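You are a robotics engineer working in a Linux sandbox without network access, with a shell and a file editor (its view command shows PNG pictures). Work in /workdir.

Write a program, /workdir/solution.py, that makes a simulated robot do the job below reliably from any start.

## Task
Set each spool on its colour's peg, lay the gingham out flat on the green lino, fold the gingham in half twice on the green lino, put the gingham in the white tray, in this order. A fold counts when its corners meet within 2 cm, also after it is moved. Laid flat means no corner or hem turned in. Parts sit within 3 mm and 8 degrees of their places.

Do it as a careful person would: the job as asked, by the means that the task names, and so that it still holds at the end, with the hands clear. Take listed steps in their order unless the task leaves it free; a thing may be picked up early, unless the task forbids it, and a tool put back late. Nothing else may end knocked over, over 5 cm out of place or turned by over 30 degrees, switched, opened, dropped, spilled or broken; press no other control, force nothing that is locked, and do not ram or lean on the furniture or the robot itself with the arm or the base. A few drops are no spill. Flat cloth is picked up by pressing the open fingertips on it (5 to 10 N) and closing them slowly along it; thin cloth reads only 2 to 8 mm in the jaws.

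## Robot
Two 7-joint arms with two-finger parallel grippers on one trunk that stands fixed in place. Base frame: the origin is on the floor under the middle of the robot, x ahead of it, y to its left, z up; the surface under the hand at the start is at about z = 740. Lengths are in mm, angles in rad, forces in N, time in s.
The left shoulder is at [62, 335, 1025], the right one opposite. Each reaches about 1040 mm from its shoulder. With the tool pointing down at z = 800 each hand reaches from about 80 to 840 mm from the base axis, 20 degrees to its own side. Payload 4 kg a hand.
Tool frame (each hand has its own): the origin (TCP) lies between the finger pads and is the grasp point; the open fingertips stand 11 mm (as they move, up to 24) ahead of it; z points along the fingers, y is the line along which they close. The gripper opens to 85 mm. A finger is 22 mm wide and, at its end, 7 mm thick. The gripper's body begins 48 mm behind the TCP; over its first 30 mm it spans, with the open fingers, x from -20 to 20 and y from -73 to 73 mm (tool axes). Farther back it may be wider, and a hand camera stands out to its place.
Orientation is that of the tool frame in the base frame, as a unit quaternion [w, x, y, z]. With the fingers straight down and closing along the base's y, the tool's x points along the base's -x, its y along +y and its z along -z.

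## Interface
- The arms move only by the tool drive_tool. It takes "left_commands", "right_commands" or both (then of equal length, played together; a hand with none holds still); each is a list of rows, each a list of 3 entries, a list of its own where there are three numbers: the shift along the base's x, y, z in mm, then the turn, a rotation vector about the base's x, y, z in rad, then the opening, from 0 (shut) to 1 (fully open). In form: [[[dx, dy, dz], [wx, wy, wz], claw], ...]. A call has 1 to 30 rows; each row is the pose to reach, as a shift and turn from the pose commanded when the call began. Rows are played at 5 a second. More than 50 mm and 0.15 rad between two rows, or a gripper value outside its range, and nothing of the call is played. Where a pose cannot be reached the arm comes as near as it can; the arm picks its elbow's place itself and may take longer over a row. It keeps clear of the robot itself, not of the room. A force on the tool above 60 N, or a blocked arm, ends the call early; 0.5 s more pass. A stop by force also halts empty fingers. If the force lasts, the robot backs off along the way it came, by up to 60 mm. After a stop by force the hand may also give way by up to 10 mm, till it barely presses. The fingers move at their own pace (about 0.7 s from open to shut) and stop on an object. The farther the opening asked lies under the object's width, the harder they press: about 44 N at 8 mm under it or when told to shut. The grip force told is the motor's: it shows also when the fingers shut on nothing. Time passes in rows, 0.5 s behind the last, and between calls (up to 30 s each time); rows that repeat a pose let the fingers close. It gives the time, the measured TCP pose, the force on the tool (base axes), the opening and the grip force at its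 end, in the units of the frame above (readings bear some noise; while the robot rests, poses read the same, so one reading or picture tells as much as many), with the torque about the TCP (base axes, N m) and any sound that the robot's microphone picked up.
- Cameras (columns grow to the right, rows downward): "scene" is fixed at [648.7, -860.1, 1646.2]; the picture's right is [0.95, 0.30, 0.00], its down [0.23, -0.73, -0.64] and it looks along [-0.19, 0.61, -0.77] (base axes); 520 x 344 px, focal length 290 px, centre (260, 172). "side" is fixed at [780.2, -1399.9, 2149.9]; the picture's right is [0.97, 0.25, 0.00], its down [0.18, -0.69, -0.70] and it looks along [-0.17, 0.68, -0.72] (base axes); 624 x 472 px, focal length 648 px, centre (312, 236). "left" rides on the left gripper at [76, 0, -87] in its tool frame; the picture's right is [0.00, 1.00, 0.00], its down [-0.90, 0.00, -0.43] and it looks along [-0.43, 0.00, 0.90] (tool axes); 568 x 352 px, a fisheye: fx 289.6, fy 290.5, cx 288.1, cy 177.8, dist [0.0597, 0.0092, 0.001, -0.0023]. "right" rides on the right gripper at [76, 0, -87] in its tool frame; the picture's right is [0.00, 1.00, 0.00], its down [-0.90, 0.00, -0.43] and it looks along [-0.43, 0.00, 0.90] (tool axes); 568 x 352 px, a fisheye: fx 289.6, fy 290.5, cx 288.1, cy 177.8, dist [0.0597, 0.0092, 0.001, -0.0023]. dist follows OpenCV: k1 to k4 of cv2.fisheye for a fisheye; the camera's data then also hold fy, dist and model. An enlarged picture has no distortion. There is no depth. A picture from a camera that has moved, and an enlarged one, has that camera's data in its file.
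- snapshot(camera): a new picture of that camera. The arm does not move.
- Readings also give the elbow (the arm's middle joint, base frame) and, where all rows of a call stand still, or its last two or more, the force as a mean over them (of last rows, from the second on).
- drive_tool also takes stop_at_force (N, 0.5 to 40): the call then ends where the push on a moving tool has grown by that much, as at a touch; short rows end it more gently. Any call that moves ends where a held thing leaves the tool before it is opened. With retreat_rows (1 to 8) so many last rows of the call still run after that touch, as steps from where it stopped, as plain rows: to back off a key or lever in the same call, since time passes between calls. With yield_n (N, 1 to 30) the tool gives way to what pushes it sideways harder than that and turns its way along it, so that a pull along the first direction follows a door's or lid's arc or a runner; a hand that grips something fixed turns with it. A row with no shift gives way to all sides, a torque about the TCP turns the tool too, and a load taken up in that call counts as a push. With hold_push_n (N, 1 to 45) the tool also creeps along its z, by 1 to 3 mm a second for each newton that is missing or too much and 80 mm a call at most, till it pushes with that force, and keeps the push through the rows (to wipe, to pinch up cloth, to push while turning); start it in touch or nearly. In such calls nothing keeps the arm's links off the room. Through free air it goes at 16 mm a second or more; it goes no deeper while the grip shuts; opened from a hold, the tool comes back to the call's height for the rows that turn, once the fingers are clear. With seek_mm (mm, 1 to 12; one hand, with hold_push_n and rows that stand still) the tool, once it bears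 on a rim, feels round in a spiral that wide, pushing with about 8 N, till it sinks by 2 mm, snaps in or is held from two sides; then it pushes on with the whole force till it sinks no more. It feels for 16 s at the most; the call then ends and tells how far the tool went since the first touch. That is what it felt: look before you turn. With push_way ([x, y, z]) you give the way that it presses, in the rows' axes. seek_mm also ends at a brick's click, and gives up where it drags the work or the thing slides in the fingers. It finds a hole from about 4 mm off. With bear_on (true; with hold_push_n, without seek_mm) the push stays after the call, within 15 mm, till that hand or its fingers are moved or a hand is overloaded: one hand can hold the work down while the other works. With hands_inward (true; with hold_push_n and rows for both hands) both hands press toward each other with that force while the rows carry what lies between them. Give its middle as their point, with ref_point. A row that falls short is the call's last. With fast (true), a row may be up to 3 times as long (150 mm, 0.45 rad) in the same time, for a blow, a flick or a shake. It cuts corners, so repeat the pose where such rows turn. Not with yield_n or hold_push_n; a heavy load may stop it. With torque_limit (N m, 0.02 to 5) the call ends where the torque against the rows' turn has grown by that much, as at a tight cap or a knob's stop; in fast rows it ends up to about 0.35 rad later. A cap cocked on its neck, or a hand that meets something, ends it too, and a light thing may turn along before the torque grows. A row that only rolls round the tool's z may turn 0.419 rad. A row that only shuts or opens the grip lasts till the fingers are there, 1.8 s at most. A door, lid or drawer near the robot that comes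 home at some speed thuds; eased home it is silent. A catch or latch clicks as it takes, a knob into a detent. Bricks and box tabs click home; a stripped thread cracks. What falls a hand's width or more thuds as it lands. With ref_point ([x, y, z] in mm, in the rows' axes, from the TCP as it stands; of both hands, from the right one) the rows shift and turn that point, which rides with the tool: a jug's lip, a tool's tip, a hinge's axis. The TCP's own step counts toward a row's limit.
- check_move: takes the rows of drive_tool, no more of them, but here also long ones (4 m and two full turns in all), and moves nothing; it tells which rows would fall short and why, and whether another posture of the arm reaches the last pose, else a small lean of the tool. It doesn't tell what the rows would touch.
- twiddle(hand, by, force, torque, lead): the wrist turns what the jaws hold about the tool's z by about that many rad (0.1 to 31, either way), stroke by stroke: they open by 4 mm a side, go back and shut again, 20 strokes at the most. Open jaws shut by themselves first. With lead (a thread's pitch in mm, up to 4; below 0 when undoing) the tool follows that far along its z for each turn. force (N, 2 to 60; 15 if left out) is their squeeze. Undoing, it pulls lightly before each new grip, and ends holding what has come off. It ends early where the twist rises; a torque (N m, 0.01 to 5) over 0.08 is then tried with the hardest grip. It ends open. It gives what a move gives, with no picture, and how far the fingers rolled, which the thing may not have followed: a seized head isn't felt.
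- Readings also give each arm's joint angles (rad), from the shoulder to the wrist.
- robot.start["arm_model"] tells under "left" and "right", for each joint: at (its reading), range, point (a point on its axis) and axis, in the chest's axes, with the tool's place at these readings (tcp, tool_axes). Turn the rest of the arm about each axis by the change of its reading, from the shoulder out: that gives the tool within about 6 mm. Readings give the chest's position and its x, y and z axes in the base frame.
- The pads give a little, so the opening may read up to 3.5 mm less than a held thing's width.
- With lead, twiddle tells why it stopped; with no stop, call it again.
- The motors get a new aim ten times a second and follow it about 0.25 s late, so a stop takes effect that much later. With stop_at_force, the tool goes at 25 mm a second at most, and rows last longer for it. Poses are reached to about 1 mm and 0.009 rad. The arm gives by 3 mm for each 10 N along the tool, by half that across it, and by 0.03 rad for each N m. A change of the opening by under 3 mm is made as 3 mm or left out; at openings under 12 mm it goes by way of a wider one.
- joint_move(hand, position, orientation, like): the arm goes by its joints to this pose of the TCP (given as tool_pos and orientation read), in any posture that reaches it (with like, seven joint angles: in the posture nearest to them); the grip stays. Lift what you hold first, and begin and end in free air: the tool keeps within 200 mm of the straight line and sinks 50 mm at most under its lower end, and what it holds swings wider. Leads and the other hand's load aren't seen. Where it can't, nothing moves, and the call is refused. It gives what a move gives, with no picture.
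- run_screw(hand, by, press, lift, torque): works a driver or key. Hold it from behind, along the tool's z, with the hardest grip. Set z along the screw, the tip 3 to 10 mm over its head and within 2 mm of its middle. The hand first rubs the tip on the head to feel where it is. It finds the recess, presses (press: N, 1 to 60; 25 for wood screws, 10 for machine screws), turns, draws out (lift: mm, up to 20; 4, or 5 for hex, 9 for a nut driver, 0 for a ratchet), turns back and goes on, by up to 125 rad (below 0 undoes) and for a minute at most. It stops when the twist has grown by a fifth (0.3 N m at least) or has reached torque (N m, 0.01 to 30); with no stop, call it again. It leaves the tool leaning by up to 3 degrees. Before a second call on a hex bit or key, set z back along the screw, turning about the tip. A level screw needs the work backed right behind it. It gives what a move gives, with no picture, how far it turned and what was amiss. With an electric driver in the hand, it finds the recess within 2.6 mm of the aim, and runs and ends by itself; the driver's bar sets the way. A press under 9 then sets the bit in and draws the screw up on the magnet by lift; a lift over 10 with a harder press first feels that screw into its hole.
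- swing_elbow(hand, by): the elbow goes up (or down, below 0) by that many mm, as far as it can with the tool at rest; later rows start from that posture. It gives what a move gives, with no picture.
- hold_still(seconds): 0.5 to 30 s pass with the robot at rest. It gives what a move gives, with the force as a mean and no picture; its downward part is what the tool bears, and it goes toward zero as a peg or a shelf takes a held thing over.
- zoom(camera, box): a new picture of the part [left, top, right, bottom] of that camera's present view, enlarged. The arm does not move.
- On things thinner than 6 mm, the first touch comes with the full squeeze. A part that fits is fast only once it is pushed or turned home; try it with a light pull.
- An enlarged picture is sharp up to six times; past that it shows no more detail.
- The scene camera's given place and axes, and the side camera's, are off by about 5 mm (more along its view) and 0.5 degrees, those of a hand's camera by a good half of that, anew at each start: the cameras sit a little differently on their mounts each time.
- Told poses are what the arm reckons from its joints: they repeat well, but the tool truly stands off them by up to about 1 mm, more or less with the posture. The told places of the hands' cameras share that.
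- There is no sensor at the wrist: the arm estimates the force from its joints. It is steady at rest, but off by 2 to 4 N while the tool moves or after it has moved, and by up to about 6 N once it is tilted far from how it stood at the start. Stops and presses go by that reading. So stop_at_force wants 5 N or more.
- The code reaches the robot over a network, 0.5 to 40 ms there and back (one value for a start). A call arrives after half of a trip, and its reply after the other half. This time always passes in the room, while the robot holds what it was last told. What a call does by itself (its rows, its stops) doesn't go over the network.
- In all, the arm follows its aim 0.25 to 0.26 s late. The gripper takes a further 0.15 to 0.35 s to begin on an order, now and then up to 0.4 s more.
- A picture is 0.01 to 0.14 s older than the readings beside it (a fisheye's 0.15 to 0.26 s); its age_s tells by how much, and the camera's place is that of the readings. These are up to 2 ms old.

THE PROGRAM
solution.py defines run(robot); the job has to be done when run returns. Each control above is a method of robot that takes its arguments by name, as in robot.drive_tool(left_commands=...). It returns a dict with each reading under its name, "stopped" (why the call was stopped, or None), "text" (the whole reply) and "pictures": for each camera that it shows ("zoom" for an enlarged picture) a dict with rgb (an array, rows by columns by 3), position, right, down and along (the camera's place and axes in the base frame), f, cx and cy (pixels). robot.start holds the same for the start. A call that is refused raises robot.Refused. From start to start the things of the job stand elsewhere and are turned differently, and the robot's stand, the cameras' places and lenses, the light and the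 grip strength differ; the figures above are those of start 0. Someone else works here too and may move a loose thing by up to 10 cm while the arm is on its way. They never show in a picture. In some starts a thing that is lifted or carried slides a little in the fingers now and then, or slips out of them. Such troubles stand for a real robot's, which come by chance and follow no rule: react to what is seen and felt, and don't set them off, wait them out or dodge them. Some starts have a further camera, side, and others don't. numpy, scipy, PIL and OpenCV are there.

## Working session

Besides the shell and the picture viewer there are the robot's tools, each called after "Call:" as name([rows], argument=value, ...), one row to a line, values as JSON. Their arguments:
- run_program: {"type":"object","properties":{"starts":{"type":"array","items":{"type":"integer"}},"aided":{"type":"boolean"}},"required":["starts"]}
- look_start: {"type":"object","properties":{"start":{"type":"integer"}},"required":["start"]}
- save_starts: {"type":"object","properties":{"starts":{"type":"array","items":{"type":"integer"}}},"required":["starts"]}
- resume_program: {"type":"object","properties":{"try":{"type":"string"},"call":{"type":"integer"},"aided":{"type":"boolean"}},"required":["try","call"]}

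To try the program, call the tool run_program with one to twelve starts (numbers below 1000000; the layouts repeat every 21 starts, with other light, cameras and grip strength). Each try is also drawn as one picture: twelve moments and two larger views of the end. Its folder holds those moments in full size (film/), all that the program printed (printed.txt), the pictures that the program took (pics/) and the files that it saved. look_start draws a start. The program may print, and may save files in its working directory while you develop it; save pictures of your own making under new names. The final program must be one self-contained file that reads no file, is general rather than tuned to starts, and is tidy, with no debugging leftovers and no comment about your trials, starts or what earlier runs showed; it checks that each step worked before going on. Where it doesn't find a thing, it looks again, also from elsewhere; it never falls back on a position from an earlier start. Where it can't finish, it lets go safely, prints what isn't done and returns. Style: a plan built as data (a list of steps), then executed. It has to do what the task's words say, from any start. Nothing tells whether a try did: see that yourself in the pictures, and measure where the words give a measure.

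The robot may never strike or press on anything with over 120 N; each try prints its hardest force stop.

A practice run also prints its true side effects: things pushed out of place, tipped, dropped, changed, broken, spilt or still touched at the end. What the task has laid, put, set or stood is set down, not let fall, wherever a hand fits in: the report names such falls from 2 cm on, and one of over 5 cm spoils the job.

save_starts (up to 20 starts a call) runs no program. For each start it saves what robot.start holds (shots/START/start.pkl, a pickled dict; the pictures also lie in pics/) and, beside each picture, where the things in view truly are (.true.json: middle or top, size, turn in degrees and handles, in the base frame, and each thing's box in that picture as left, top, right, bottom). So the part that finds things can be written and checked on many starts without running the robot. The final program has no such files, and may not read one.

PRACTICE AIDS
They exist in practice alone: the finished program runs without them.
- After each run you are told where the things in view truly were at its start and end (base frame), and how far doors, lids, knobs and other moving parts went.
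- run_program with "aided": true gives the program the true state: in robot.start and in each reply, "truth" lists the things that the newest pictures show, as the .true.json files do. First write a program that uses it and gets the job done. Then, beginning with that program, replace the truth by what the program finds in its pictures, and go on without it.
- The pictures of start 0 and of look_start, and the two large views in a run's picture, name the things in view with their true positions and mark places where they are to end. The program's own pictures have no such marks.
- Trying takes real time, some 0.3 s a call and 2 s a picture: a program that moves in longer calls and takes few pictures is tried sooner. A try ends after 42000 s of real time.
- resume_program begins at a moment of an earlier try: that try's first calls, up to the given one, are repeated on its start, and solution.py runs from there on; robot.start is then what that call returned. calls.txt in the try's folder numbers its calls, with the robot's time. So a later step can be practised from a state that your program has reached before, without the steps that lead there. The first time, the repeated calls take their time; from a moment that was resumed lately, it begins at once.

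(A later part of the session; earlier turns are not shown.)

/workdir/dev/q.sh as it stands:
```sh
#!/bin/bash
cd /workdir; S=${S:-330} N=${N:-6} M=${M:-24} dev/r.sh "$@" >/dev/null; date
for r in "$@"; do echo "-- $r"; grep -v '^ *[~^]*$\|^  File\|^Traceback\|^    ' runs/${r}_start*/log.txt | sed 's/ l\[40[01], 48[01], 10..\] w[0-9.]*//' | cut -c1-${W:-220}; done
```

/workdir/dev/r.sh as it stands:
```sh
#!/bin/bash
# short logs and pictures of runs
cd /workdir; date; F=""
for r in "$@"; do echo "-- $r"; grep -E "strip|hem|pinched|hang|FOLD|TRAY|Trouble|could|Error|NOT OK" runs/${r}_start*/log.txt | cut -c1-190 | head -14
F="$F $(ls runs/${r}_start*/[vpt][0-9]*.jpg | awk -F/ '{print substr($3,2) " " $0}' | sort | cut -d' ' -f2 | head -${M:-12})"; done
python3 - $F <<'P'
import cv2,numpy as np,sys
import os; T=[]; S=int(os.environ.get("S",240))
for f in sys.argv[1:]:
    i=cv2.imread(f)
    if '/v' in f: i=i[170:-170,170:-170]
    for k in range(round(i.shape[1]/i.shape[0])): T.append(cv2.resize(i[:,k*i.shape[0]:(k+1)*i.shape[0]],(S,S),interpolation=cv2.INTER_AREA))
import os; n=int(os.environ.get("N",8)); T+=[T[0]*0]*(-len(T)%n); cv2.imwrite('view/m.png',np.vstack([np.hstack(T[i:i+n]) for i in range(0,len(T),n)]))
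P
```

```bash
cd /workdir && dev/q.sh 230
```

```text
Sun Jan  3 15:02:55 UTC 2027
-- 230
[4 t409] FOLD deeper [6.9 2.5] broader [6.9 3.2] flaw 7.1 miss [8, 8, 8, 9, 10, 14] [[540, 55, 742], [537, 47, 746], [531, 52, 744], [545, 49, 745]] 0.26
[10 t423] fold taken 20 [8, 8, 11, 11, 11, 16] l[362, -98, 782] w3.2 [[541, 42, 742], [534, 35, 746], [530, 42, 744], [545, 36, 746]] 0.24
[11 t424] hang O [9, 9, 11, 11, 12, 18] l[364, -84, 824] w2.8 [[534, 23, 742], [526, 16, 746], [522, 24, 744], [537, 15, 746]] 0.2
  joints [-0.761, 0.66, -0.461, 1.861, -0.695, 1.168, 0.771]
[18 t435] pinched K l[364, -83, 824] w2.8 r[453, -116, 784] w3.2 [[533, 22, 742], [525, 16, 746], [521, 23, 744], [536, 15, 746]] 0.19
[22 t439] hem held [8, 9, 11, 11, 12, 17] l[330, -91, 898] w24.0 r[453, -116, 784] w3.2 [[533, 22, 742], [525, 16, 746], [521, 23, 744], [536, 15, 746]] 0.21
[25 t444] hem towed [8, 9, 11, 12, 13, 17] r[409, -160, 807] w3.2 [[513, -49, 741], [503, -53, 746], [501, -45, 744], [514, -56, 746]] 0.22
[27 t446] hem towed [8, 9, 11, 11, 12, 17] r[385, -215, 810] w3.2 [[492, -106, 741], [483, -109, 746], [481, -101, 744], [493, -113, 746]] 0.22
[29 t447] hem towed [8, 9, 11, 11, 13, 18] r[397, -274, 811] w3.2 [[482, -149, 741], [474, -154, 746], [470, -147, 744], [485, -156, 746]] 0.22
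[31 t448] hem towed [7, 8, 11, 11, 12, 17] r[423, -330, 812] w3.2 [[488, -194, 741], [480, -199, 746], [476, -193, 744], [491, -200, 746]] 0.22
[33 t450] hem towed [7, 9, 10, 11, 12, 17] r[453, -384, 811] w3.2 [[493, -233, 741], [486, -239, 745], [481, -234, 744], [497, -238, 747]] 0.23
[35 t451] hem towed [9, 9, 11, 12, 15, 17] r[476, -439, 811] w3.2 [[511, -296, 745], [504, -302, 752], [498, -296, 753], [515, -300, 752]] 0.21
[37 t453] hem towed [7, 10, 10, 11, 13, 18] r[494, -485, 788] w3.2 [[524, -339, 745], [518, -345, 750], [511, -338, 748], [529, -342, 749]] 0.24
[39 t454] hem landed [6, 9, 10, 11, 13, 17] r[498, -497, 779] w3.6 [[527, -350, 745], [520, -356, 750], [514, -350, 748], [531, -353, 749]] 0.24
[41 t458] END [8, 9, 10, 11, 13, 18] r[509, -531, 837] w23.6 [[527, -349, 745], [521, -355, 750], [514, -349, 748], [532, -353, 749]] 0.26
```

View /workdir/view/m.png

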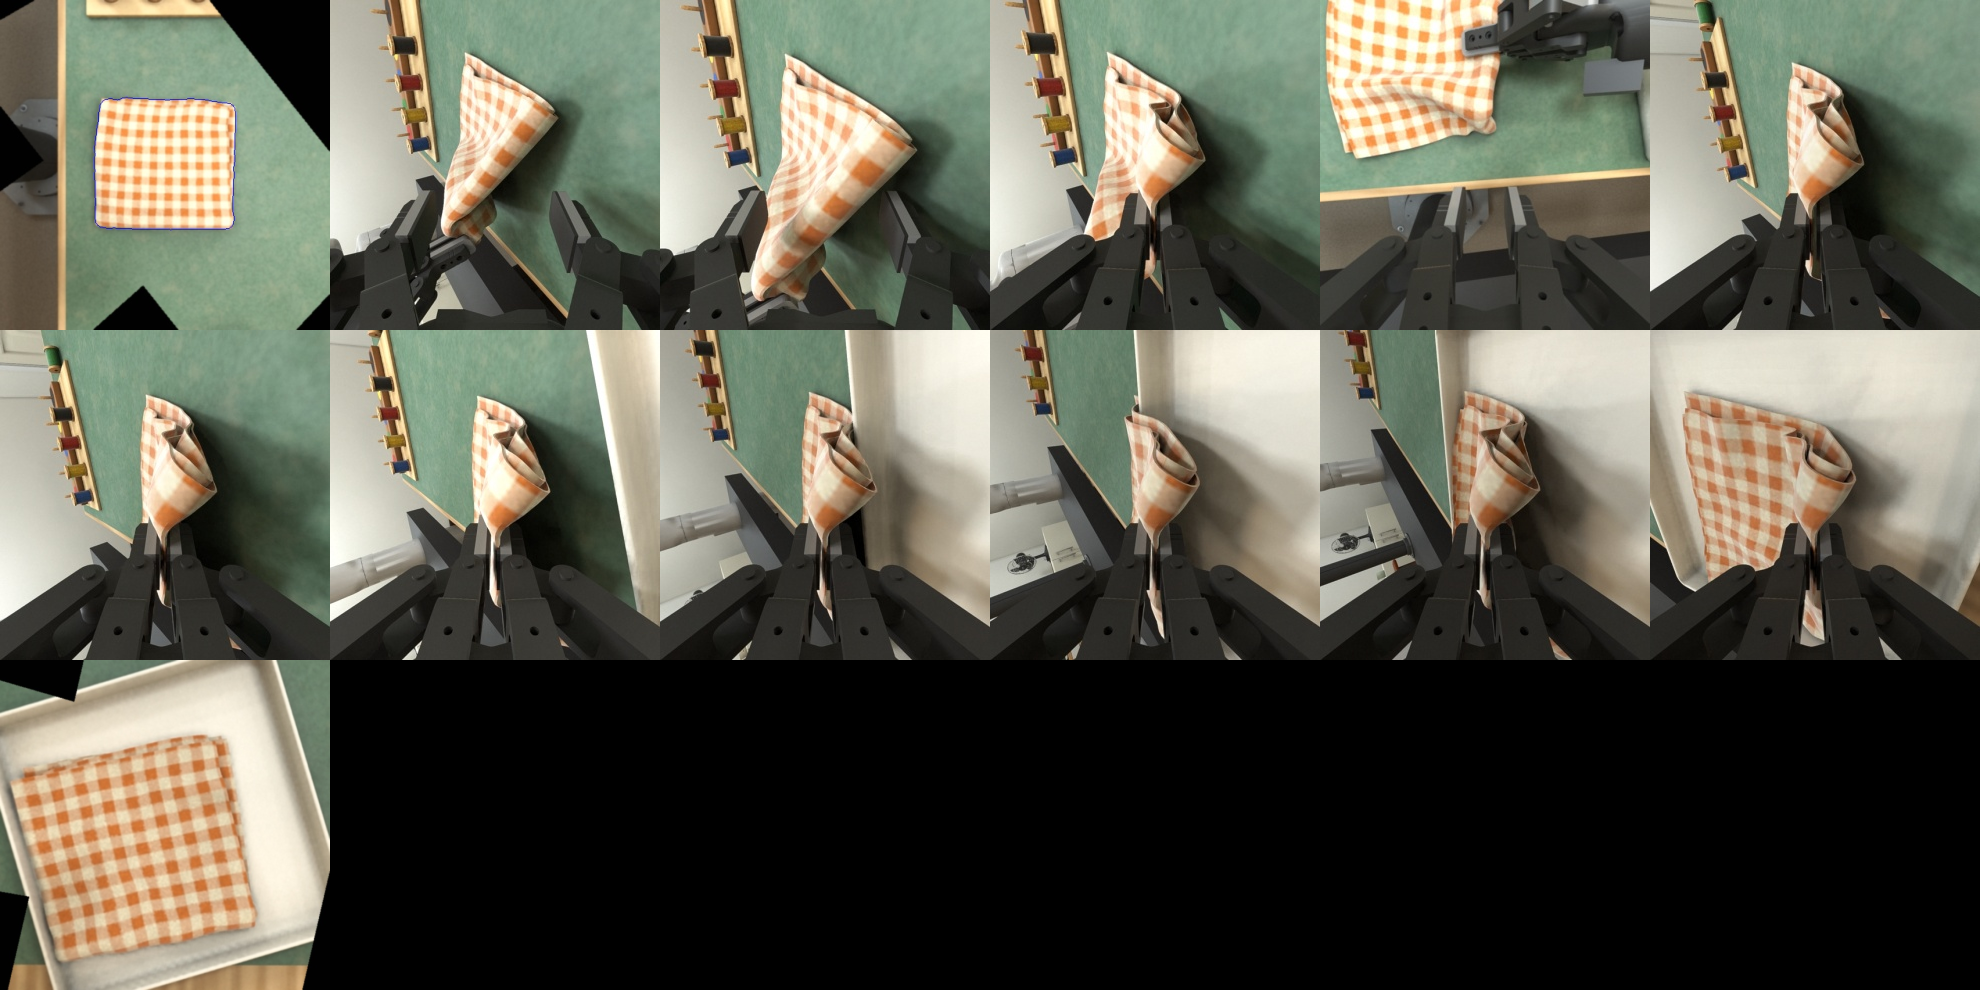

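```bash
cd /workdir && for d in runs/227_start*; do echo "## $d"; grep -h "== lay\|FOLD\|could not\|job is\|ABORT" $d/log.txt | sed 's/\[\[.*//; s/deeper.*miss//; s/ l\[.*//; s/== lay the gingham out flat/LAY/' | cut -c1-70 | tr '\n' ';' | cut -c1-900; echo; done
```

```text
## runs/227_start148
[158 t234] LAY;[319 t563] FOLD  [8, 8, 352, 353, 358, 359] ;[352 t632] FOLD  [6, 8, 10, 17, 18, 21];[358 t638] FOLD  [6, 8, 10, 17, 18, 21];[371 t659] FOLD  [6, 8, 10, 16, 19, 20];[386 t684] FOLD  [5, 11, 14, 21, 23, 34];could not put the gingham in the tray: the corners do not meet;[390 t689] LAY;ABORT;

## runs/227_start149
[158 t234] LAY;[262 t432] FOLD  [4, 6, 373, 374, 378, 379] ;[295 t503] FOLD  [4, 5, 5, 8, 9, 12];[301 t510] FOLD  [4, 5, 5, 8, 9, 12];[316 t535] FOLD  [3, 10, 13, 17, 19, 21];the job is done;

## runs/227_start150
[145 t213] LAY;[368 t696] FOLD  [6, 8, 352, 354, 359, 361] ;[401 t768] FOLD  [8, 8, 16, 21, 23, 28];[407 t776] FOLD  [8, 8, 16, 21, 23, 28];[422 t801] FOLD  [10, 12, 20, 34, 41, 51];could not put the gingham in the tray: the corners do not meet;[426 t807] LAY;ABORT;

## runs/227_start151
[200 t292] LAY;[442 t783] FOLD  [9, 10, 370, 373, 376, 378] ;could not fold it in half again: the hanging corners could not be take;[475 t840] LAY;[675 t1240] FOLD  [7, 17, 349, 350, 355, 356] ;[708 t1310] FOLD  [5, 8, 9, 9, 10, 10];[714 t1318] FOLD  [5, 8, 9, 9, 10, 10];[729 t1343] FOLD  [9, 10, 10, 16, 17, 24];could not put the gingham in the tray: the gingham lies askew on the t;[733 t1348] LAY;ABORT;

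## runs/227_start152
[194 t295] LAY;[435 t810] FOLD  [5, 11, 370, 370, 377, 378] ;[468 t878] FOLD  [4, 5, 9, 26, 28, 30];[474 t886] FOLD  [4, 5, 9, 26, 28, 30];[487 t906] FOLD  [4, 6, 10, 24, 27, 29];[500 t926] FOLD  [4, 7, 11, 28, 32, 33];[515 t950] FOLD  [5, 7, 12, 35, 39, 43];the job is done;

## runs/227_start153
[160 t237] LAY;[286 t469] FOLD  [8, 16, 373, 373, 380, 380] ;[319 t537] FOLD  [6, 13, 16, 16, 26, 26];[325 t546] FOLD  [6, 13, 16, 16, 26, 26];[338 t566] FOLD  [7, 14, 25, 26, 31, 32];[353 t591] FOLD  [11, 14, 32, 38, 42, 46];could not put the gingham in the tray: the corners do not meet;[357 t597] LAY;ABORT;

## runs/227_start154
could not set each spool on its peg: not on their pegs: red;[409 t574] LAY;[513 t776] FOLD  [3, 7, 356, 356, 356, 357] ;[546 t847] FOLD  [4, 4, 8, 11, 12, 15];[552 t856] FOLD  [4, 4, 8, 11, 12, 15];[567 t880] FOLD  [2, 28, 28, 29, 56, 57];could not put the gingham in the tray: the corners do not meet;[571 t886] LAY;ABORT;

## runs/227_start155
[142 t209] LAY;[287 t484] FOLD  [5, 5, 356, 356, 357, 357] ;[320 t555] FOLD  [4, 4, 6, 8, 10, 12];[326 t562] FOLD  [4, 4, 6, 8, 10, 12];[342 t588] FOLD  [4, 9, 12, 29, 30, 32];the job is done;

## runs/227_start156
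[177 t279] LAY;[294 t512] FOLD  [6, 8, 354, 356, 358, 360] ;[327 t580] FOLD  [4, 4, 7, 10, 11, 13];[333 t587] FOLD  [4, 4, 7, 10, 11, 13];[349 t613] FOLD  [4, 11, 13, 15, 15, 25];the job is done;

## runs/227_start157
[240 t378] LAY;ABORT;

## runs/227_start158
[237 t386] LAY;[386 t696] FOLD  [7, 9, 372, 373, 378, 379] ;[419 t764] FOLD  [3, 7, 9, 146, 147, 147];could not fold it in half again: the corners do not meet;[423 t771] LAY;[580 t1079] FOLD  [7, 24, 356, 362, 375, 381] ;could not fold it in half again: the hanging corners could not be take;[613 t1137] LAY;ABORT;

## runs/227_start159
[190 t285] LAY;[294 t478] FOLD  [4, 4, 374, 374, 378, 378] ;[327 t548] FOLD  [3, 5, 5, 15, 18, 19];[333 t557] FOLD  [3, 5, 5, 15, 18, 19];[349 t583] FOLD  [5, 5, 7, 20, 23, 27];the job is done;
```

```bash
cd /workdir && cat dev/spools.py
```

```text
# ---------------------------------------------------------------- the spools

TURNING_LEAN = 0.52


class Grasp:
    """A pose that takes a spool, the spool's middle then, and what can be done with that hold."""

    def __init__(self, hand, middle, yaw, lean, ahead, width, use, liking=0.0, axis_turn=0.0):
        self.lean, self.width, self.use, self.liking, self.axis_turn = lean, width, use, liking, axis_turn
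        pose = Pose(middle, easy_yaw(hand, middle, yaw, 2 * np.pi), lean * toward(yaw), width)
        self.pose = pose.shifted(-pose.axes @ ahead)
        self.in_hand = np.array(ahead, float)

    def holding(self, middle, yaw, lean=None):
        """The pose that brings the held spool's middle there."""
        pose = Pose(middle, yaw, (self.lean if lean is None else lean) * toward(yaw), 0)
        return pose.shifted(-pose.axes @ self.in_hand)


class Spools:
    """Sets the spools on their pegs with the hand that is nearer to the stand."""

    def __init__(self, bench):
        self.bench, self.arms, self.done = bench, bench.arms, set()
        self.hand, self.row, self.board = "left", None, None

    def look_for_pegs(self, xy):
        picture = self.bench.look(self.hand, xy, 380, np.pi / 2, WIDE)
        holes = find_holes(Map([picture], STAND_TOP + SPOOL_LENGTH, xy, 260))
        return find_pegs(Map([picture], STAND_TOP, xy, 300, 1.5), holes)

    def find_stand(self):
        """Finds the pegs and notes which of them bear a spool."""
        bench = self.bench
        rough = self.row or find_pegs(Map(bench.overview, STAND_TOP, (540, -85), np.array([400, 640]), 2.0))
        places = [(x, y) for y in (300, 100, -100) for x in (440, 640)]
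        for xy in ([rough[2][1]] if rough else []) + places:
            row = self.look_for_pegs(xy)
            if row and norm(row[2][1] - xy) > 40:
                row = self.look_for_pegs(row[2][1])
            names = [name for name, _ in self.row or row or []]
            if not row or set(names) != set(COLOURS):
                continue
            self.row = [(name, p) for name, (_, p) in zip(names, row)]
            self.done = {name for name, (bare, _) in zip(names, row) if not bare}
            self.pegs, self.stand, self.way = dict(self.row), row[2][1], unit(row[-1][1] - row[0][1])
            if self.board is None:
                view, beside = bench.table, np.array(list(self.pegs.values()))
                side = min((1, -1), key=lambda s: view.at(view.lino, beside + s * 75 * across(self.way)).mean())
                self.board = self.stand + side * 40 * across(self.way)
            return
        raise Trouble("the pegs are not in sight")

    def off_board(self, xy):
        """The shortest way from the board to this place."""
        axes = np.array([self.way, across(self.way)])
        local = axes @ (xy - self.board)
        return (local - np.clip(local, [-155, -80], [155, 80])) @ axes

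    def spools_in(self, picture, xy, half):
        tops, sides = (Map([picture], TABLE + z, xy, half) for z in (48, 19))
        lying = find_lying(sides)
        standing = [Spool(p) for p in find_holes(tops)
                    if all(norm(picture.onto(at(p, tops.z), sides.z) - s.xy) > 25 for s in lying)]
        barred = sides.box(self.stand, self.way, 152, 38) | sides.grown(sides.gingham(), -18)
        return [s for s in standing + lying if sides.at(barred, s.xy) < 0.5 and self.bench.on_lino(s.xy, 20)]

    def search(self):
        """Yields the loose spools, near the board first and then all over the lino."""
        front = unit(self.board - self.stand)
        places = [self.board + x * self.way + 45 * front for x in (-110, 110)]
        wider = [p for p in self.board + lattice(np.arange(-300, 601, 200), np.arange(-650, 201, 200))
                 if self.bench.on_lino(p, 40) and norm(p - SHOULDER[self.hand][:2]) < 780]
        for xy in places + sorted(wider, key=lambda p: norm(p - self.board)):
            found = self.spools_in(self.bench.look(self.hand, xy, 380), xy, 220)
            yield from sorted(found, key=lambda s: (s.axis is not None, norm(s.xy - xy)))

    def look_closely(self, xy):
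        """The spool that is now nearest to this place, seen from straight above, and the room around it."""
        for _ in range(3):
            picture = self.bench.look(self.hand, xy, 270)
            found = self.spools_in(picture, xy, 130)
            if not found:
                break
            spool = min(found, key=lambda s: norm(s.xy - xy))
            if norm(spool.xy - xy) > 25:
                xy = spool.xy
                continue
            view = Map([picture] + self.bench.overview, TABLE + 15, xy, 200)
            board = view.box(self.board, self.way, 155, 80)
            cloth = view.gingham()
            things = view.grown(view.grown(~view.lino & ~view.grown(board, 8) & ~view.grown(cloth, 5), -2), 2)
            things = (things | view.grown(cloth, -20)) & ~spool.footprint(view, 8) & self.bench.on_lino(view.xy, -12)
            others = [s.footprint(view) for s in found if s is not spool]
            row = view.box(self.stand, self.way, 135, 15)
            levels = {BOARD_TOP + 1: board, STAND_TOP + 1: view.box(self.stand, self.way, 148, 28),
                      BOARD_TOP + SPOOL_LENGTH + 2: np.any(others + [things], 0), STAND_TOP + SPOOL_LENGTH + 2: row}
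            return spool, view, {height: view.distance(mask) for height, mask in levels.items()}
        raise Trouble("a spool is no longer where it was seen")

    def grasps(self, spool):
        """The ways to take this spool."""
        off = self.off_board(spool.xy)
        floor = BOARD_TOP if norm(off) < 7 else TABLE
        if spool.axis is None:
            may_lean = 7 <= norm(off) < 40
            middle = at(spool.xy - may_lean * 5 * unit(off), floor + SPOOL_LENGTH / 2)
            for yaw, lean in lattice(np.arange(24) * np.pi / 12, (0.25, 0.42)):
                ahead = np.array([6 * np.sin(lean), 0, 8 + 6 * np.cos(lean)])
                liking = -8 * lean - may_lean * 12 * abs(unit(off) @ across(toward(yaw)))
                yield Grasp(self.hand, middle, yaw, lean, ahead, 44 + 4 * may_lean, "move" if may_lean else "peg", liking)
            return
        middle = at(spool.xy, floor + SPOOL_RADIUS)
        for yaw in heading(spool.axis) + np.array([0, np.pi]):
            yield Grasp(self.hand, middle, yaw, TURNING_LEAN, (0, 0, 15.5), 42, "stand", 6)
            for lean in (0, 0.25, -0.25):
                yield Grasp(self.hand, middle, yaw, lean, (0, 0, 13), 42, "lay", -4 * abs(lean), np.pi / 2)
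                yield Grasp(self.hand, middle, yaw + np.pi / 2, lean, (0, 0, 24), 54, "lay", -2 - 4 * abs(lean))

    def choose(self, spool, view, levels):
        """The best grasp and the room it has."""
        options = []
        for grasp in self.grasps(spool):
            twist = abs(grasp.pose.yaw - mid_yaw(self.hand, spool.xy))
            if twist < 2.5 and in_reach(self.hand, grasp.pose):
                room = clearance(view, levels, grasp.pose)
                options.append((2 * min(room, 7) + 0.05 * min(room, 30) + grasp.liking - 0.5 * twist, room, grasp))
        if not options:
            raise Trouble("a spool is out of reach")
        return max(options, key=lambda option: option[0])[:0:-1]

    def take(self, grasp):
        bench, hand = self.bench, self.hand
        back = -grasp.pose.axes[:, 2] if grasp.use == "stand" else UP
        bench.travel(hand, grasp.pose.shifted(42 * back))
        if not self.arms.go(hand, grasp.pose, stop_at_force=9) and norm(self.arms.pose(hand).p - grasp.pose.p) > 4:
            raise Trouble("the fingers met something")
        self.arms.grip({hand: 0})
        if not grasp.width - 23 < self.arms.opening(hand) < grasp.width - 5:
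            self.arms.grip({hand: grasp.width})
            raise Trouble("the fingers missed the spool")

    def carry(self, goal):
        self.bench.travel(self.hand, goal, STAND_TOP + SPOOL_LENGTH + 48)
        if self.arms.opening(self.hand) < 20:
            raise Trouble("the spool slipped out")

    def let_go(self, grasp):
        self.arms.grip({self.hand: grasp.width + 4})
        self.bench.go(self.hand, self.arms.pose(self.hand).shifted(50 * UP), step=25)

    def find_room(self, spool):
        """A place on the lino that is free just now and where the hand can lie low."""
        bench = self.bench

        def best(view):
            reach = np.linalg.norm(view.xy - SHOULDER[self.hand][:2], axis=-1)
            allowed = (reach > 520) & (reach < 640) & (view.xy[..., 0] > 400)
            return bench.free_place(view, spool.xy, allowed, spool.footprint(view, 20))

        place = best(bench.table)
        return best(Map([bench.look(self.hand, place, 380, box=WIDE)] + bench.overview, TABLE, place, 220, 2.0))

    def set_down(self, grasp, place):
        """Sets the held spool down, upright if the hold allows it."""
        bench, hand = self.bench, self.hand
        floor = BOARD_TOP if norm(self.off_board(place)) < 7 else TABLE
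        middle = at(place, floor + (SPOOL_RADIUS if grasp.use == "lay" else SPOOL_LENGTH / 2))
        yaw = mid_yaw(hand, place)
        if grasp.use == "stand":
            yaw += 0.85 * side_of(hand)
            pose = grasp.holding(middle, yaw, TURNING_LEAN - np.pi / 2)
            self.carry(grasp.holding(middle + 90 * UP, yaw, 0))
            bench.go(hand, pose.shifted(70 * UP), pose.shifted(40 * UP), pose.shifted(16 * UP))
        else:
            pose = grasp.holding(middle, grasp.pose.yaw if grasp.use == "peg" else yaw + grasp.axis_turn)
            self.carry(pose.shifted(18 * UP))
        self.arms.go(hand, pose.shifted(-10 * UP), stop_at_force=6)
        self.let_go(grasp)
        if grasp.use == "stand":
            bench.lift_clear(hand)
            bench.untwist()

    def set_on_peg(self, grasp):
        """Names the held spool's colour and sets it on that peg; False if it is still in the hand."""
        bench, hand = self.bench, self.hand
        now = self.arms.pose(hand)
        bench.go(hand, within_reach(hand, now.but(p=at(now.p, CLEAR_Z))))
        picture, now = bench.picture(hand, FINGERTIPS), self.arms.pose(hand)
        colour = thread_colour(picture, now.p + now.axes @ grasp.in_hand - UP * SPOOL_LENGTH / 2)
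        if colour in self.done:
            return False
        yaw = easy_yaw(hand, self.pegs[colour], heading(self.way))
        self.carry(within_reach(hand, grasp.holding(at(self.pegs[colour], PEG_TOP + 52), yaw)))
        peg = find_disc(bench.picture(hand, FINGERTIPS), self.pegs[colour])
        if peg is None:
            return False
        seated = grasp.holding(at(peg, STAND_TOP + SPOOL_LENGTH / 2), yaw)
        bench.go(hand, seated.shifted(UP * (PEG_TOP - STAND_TOP + 12)), step=20)
        self.arms.go(hand, seated.shifted(-8 * UP), stop_at_force=7)
        if self.arms.pose(hand).p[2] > seated.p[2] + 16:
            self.arms.go(hand, *[self.arms.pose(hand)] * 3, hold_push_n=8, seek_mm=5, push_way=[0, 0, -1])
        print(stamp(), "seated", colour, self.arms.pose(hand).p - seated.p)  # dev
        if self.arms.pose(hand).p[2] > seated.p[2] + 25:
            return False
        self.let_go(grasp)
        self.done.add(colour)
        return True

    def handle(self, xy, fussy):
        """Works on the spool at this place till it is on its peg; False if it has too little room as yet."""
        place = None
        for _ in range(5):
            spool, view, levels = self.look_closely(xy)
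            grasp, room = self.choose(spool, view, levels)
            note(self, spool, grasp, room)  # dev
            if room < 2 and fussy:
                return False
            if grasp.use != "peg" and place is None:
                place, xy = self.find_room(spool), spool.xy
                continue
            self.take(grasp)
            if grasp.use != "peg":
                self.set_down(grasp, place)
                xy = place
            elif self.set_on_peg(grasp):
                return True
            else:
                self.set_down(grasp, spool.xy)
                self.find_stand()
                break
        raise Trouble("a spool would not go on its peg")

    def recover(self):
        """Sets down what the hand may still hold and lifts it clear."""
        hand = self.hand
        if self.arms.asked[hand] == 0 and self.arms.opening(hand) > 20:
            self.arms.go(hand, self.arms.pose(hand).shifted(-150 * UP), stop_at_force=6)
            self.arms.grip({hand: self.arms.opening(hand) + 16})
        self.bench.go_home()

    def set_all(self):
        self.bench.park(other(self.hand))
        self.find_stand()
        for _ in range(len(COLOURS) + 7):
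            if len(self.done) == len(COLOURS):
                return
            try:
                put_off = []
                for spool in itertools.islice(self.search(), len(COLOURS) - len(self.done)):
                    if self.handle(spool.xy, True):
                        break
                    put_off.append(spool)
                else:
                    if not put_off:
                        raise Trouble("no loose spool is in sight")
                    self.handle(put_off[0].xy, False)
            except Trouble as trouble:
                print(f"spools: {trouble}; looking again")
                self.recover()
            if len(self.done) == len(COLOURS):
                self.find_stand()
        if len(self.done) < len(COLOURS):
            raise Trouble("not on their pegs: " + ", ".join(c for c in COLOURS if c not in self.done))
```

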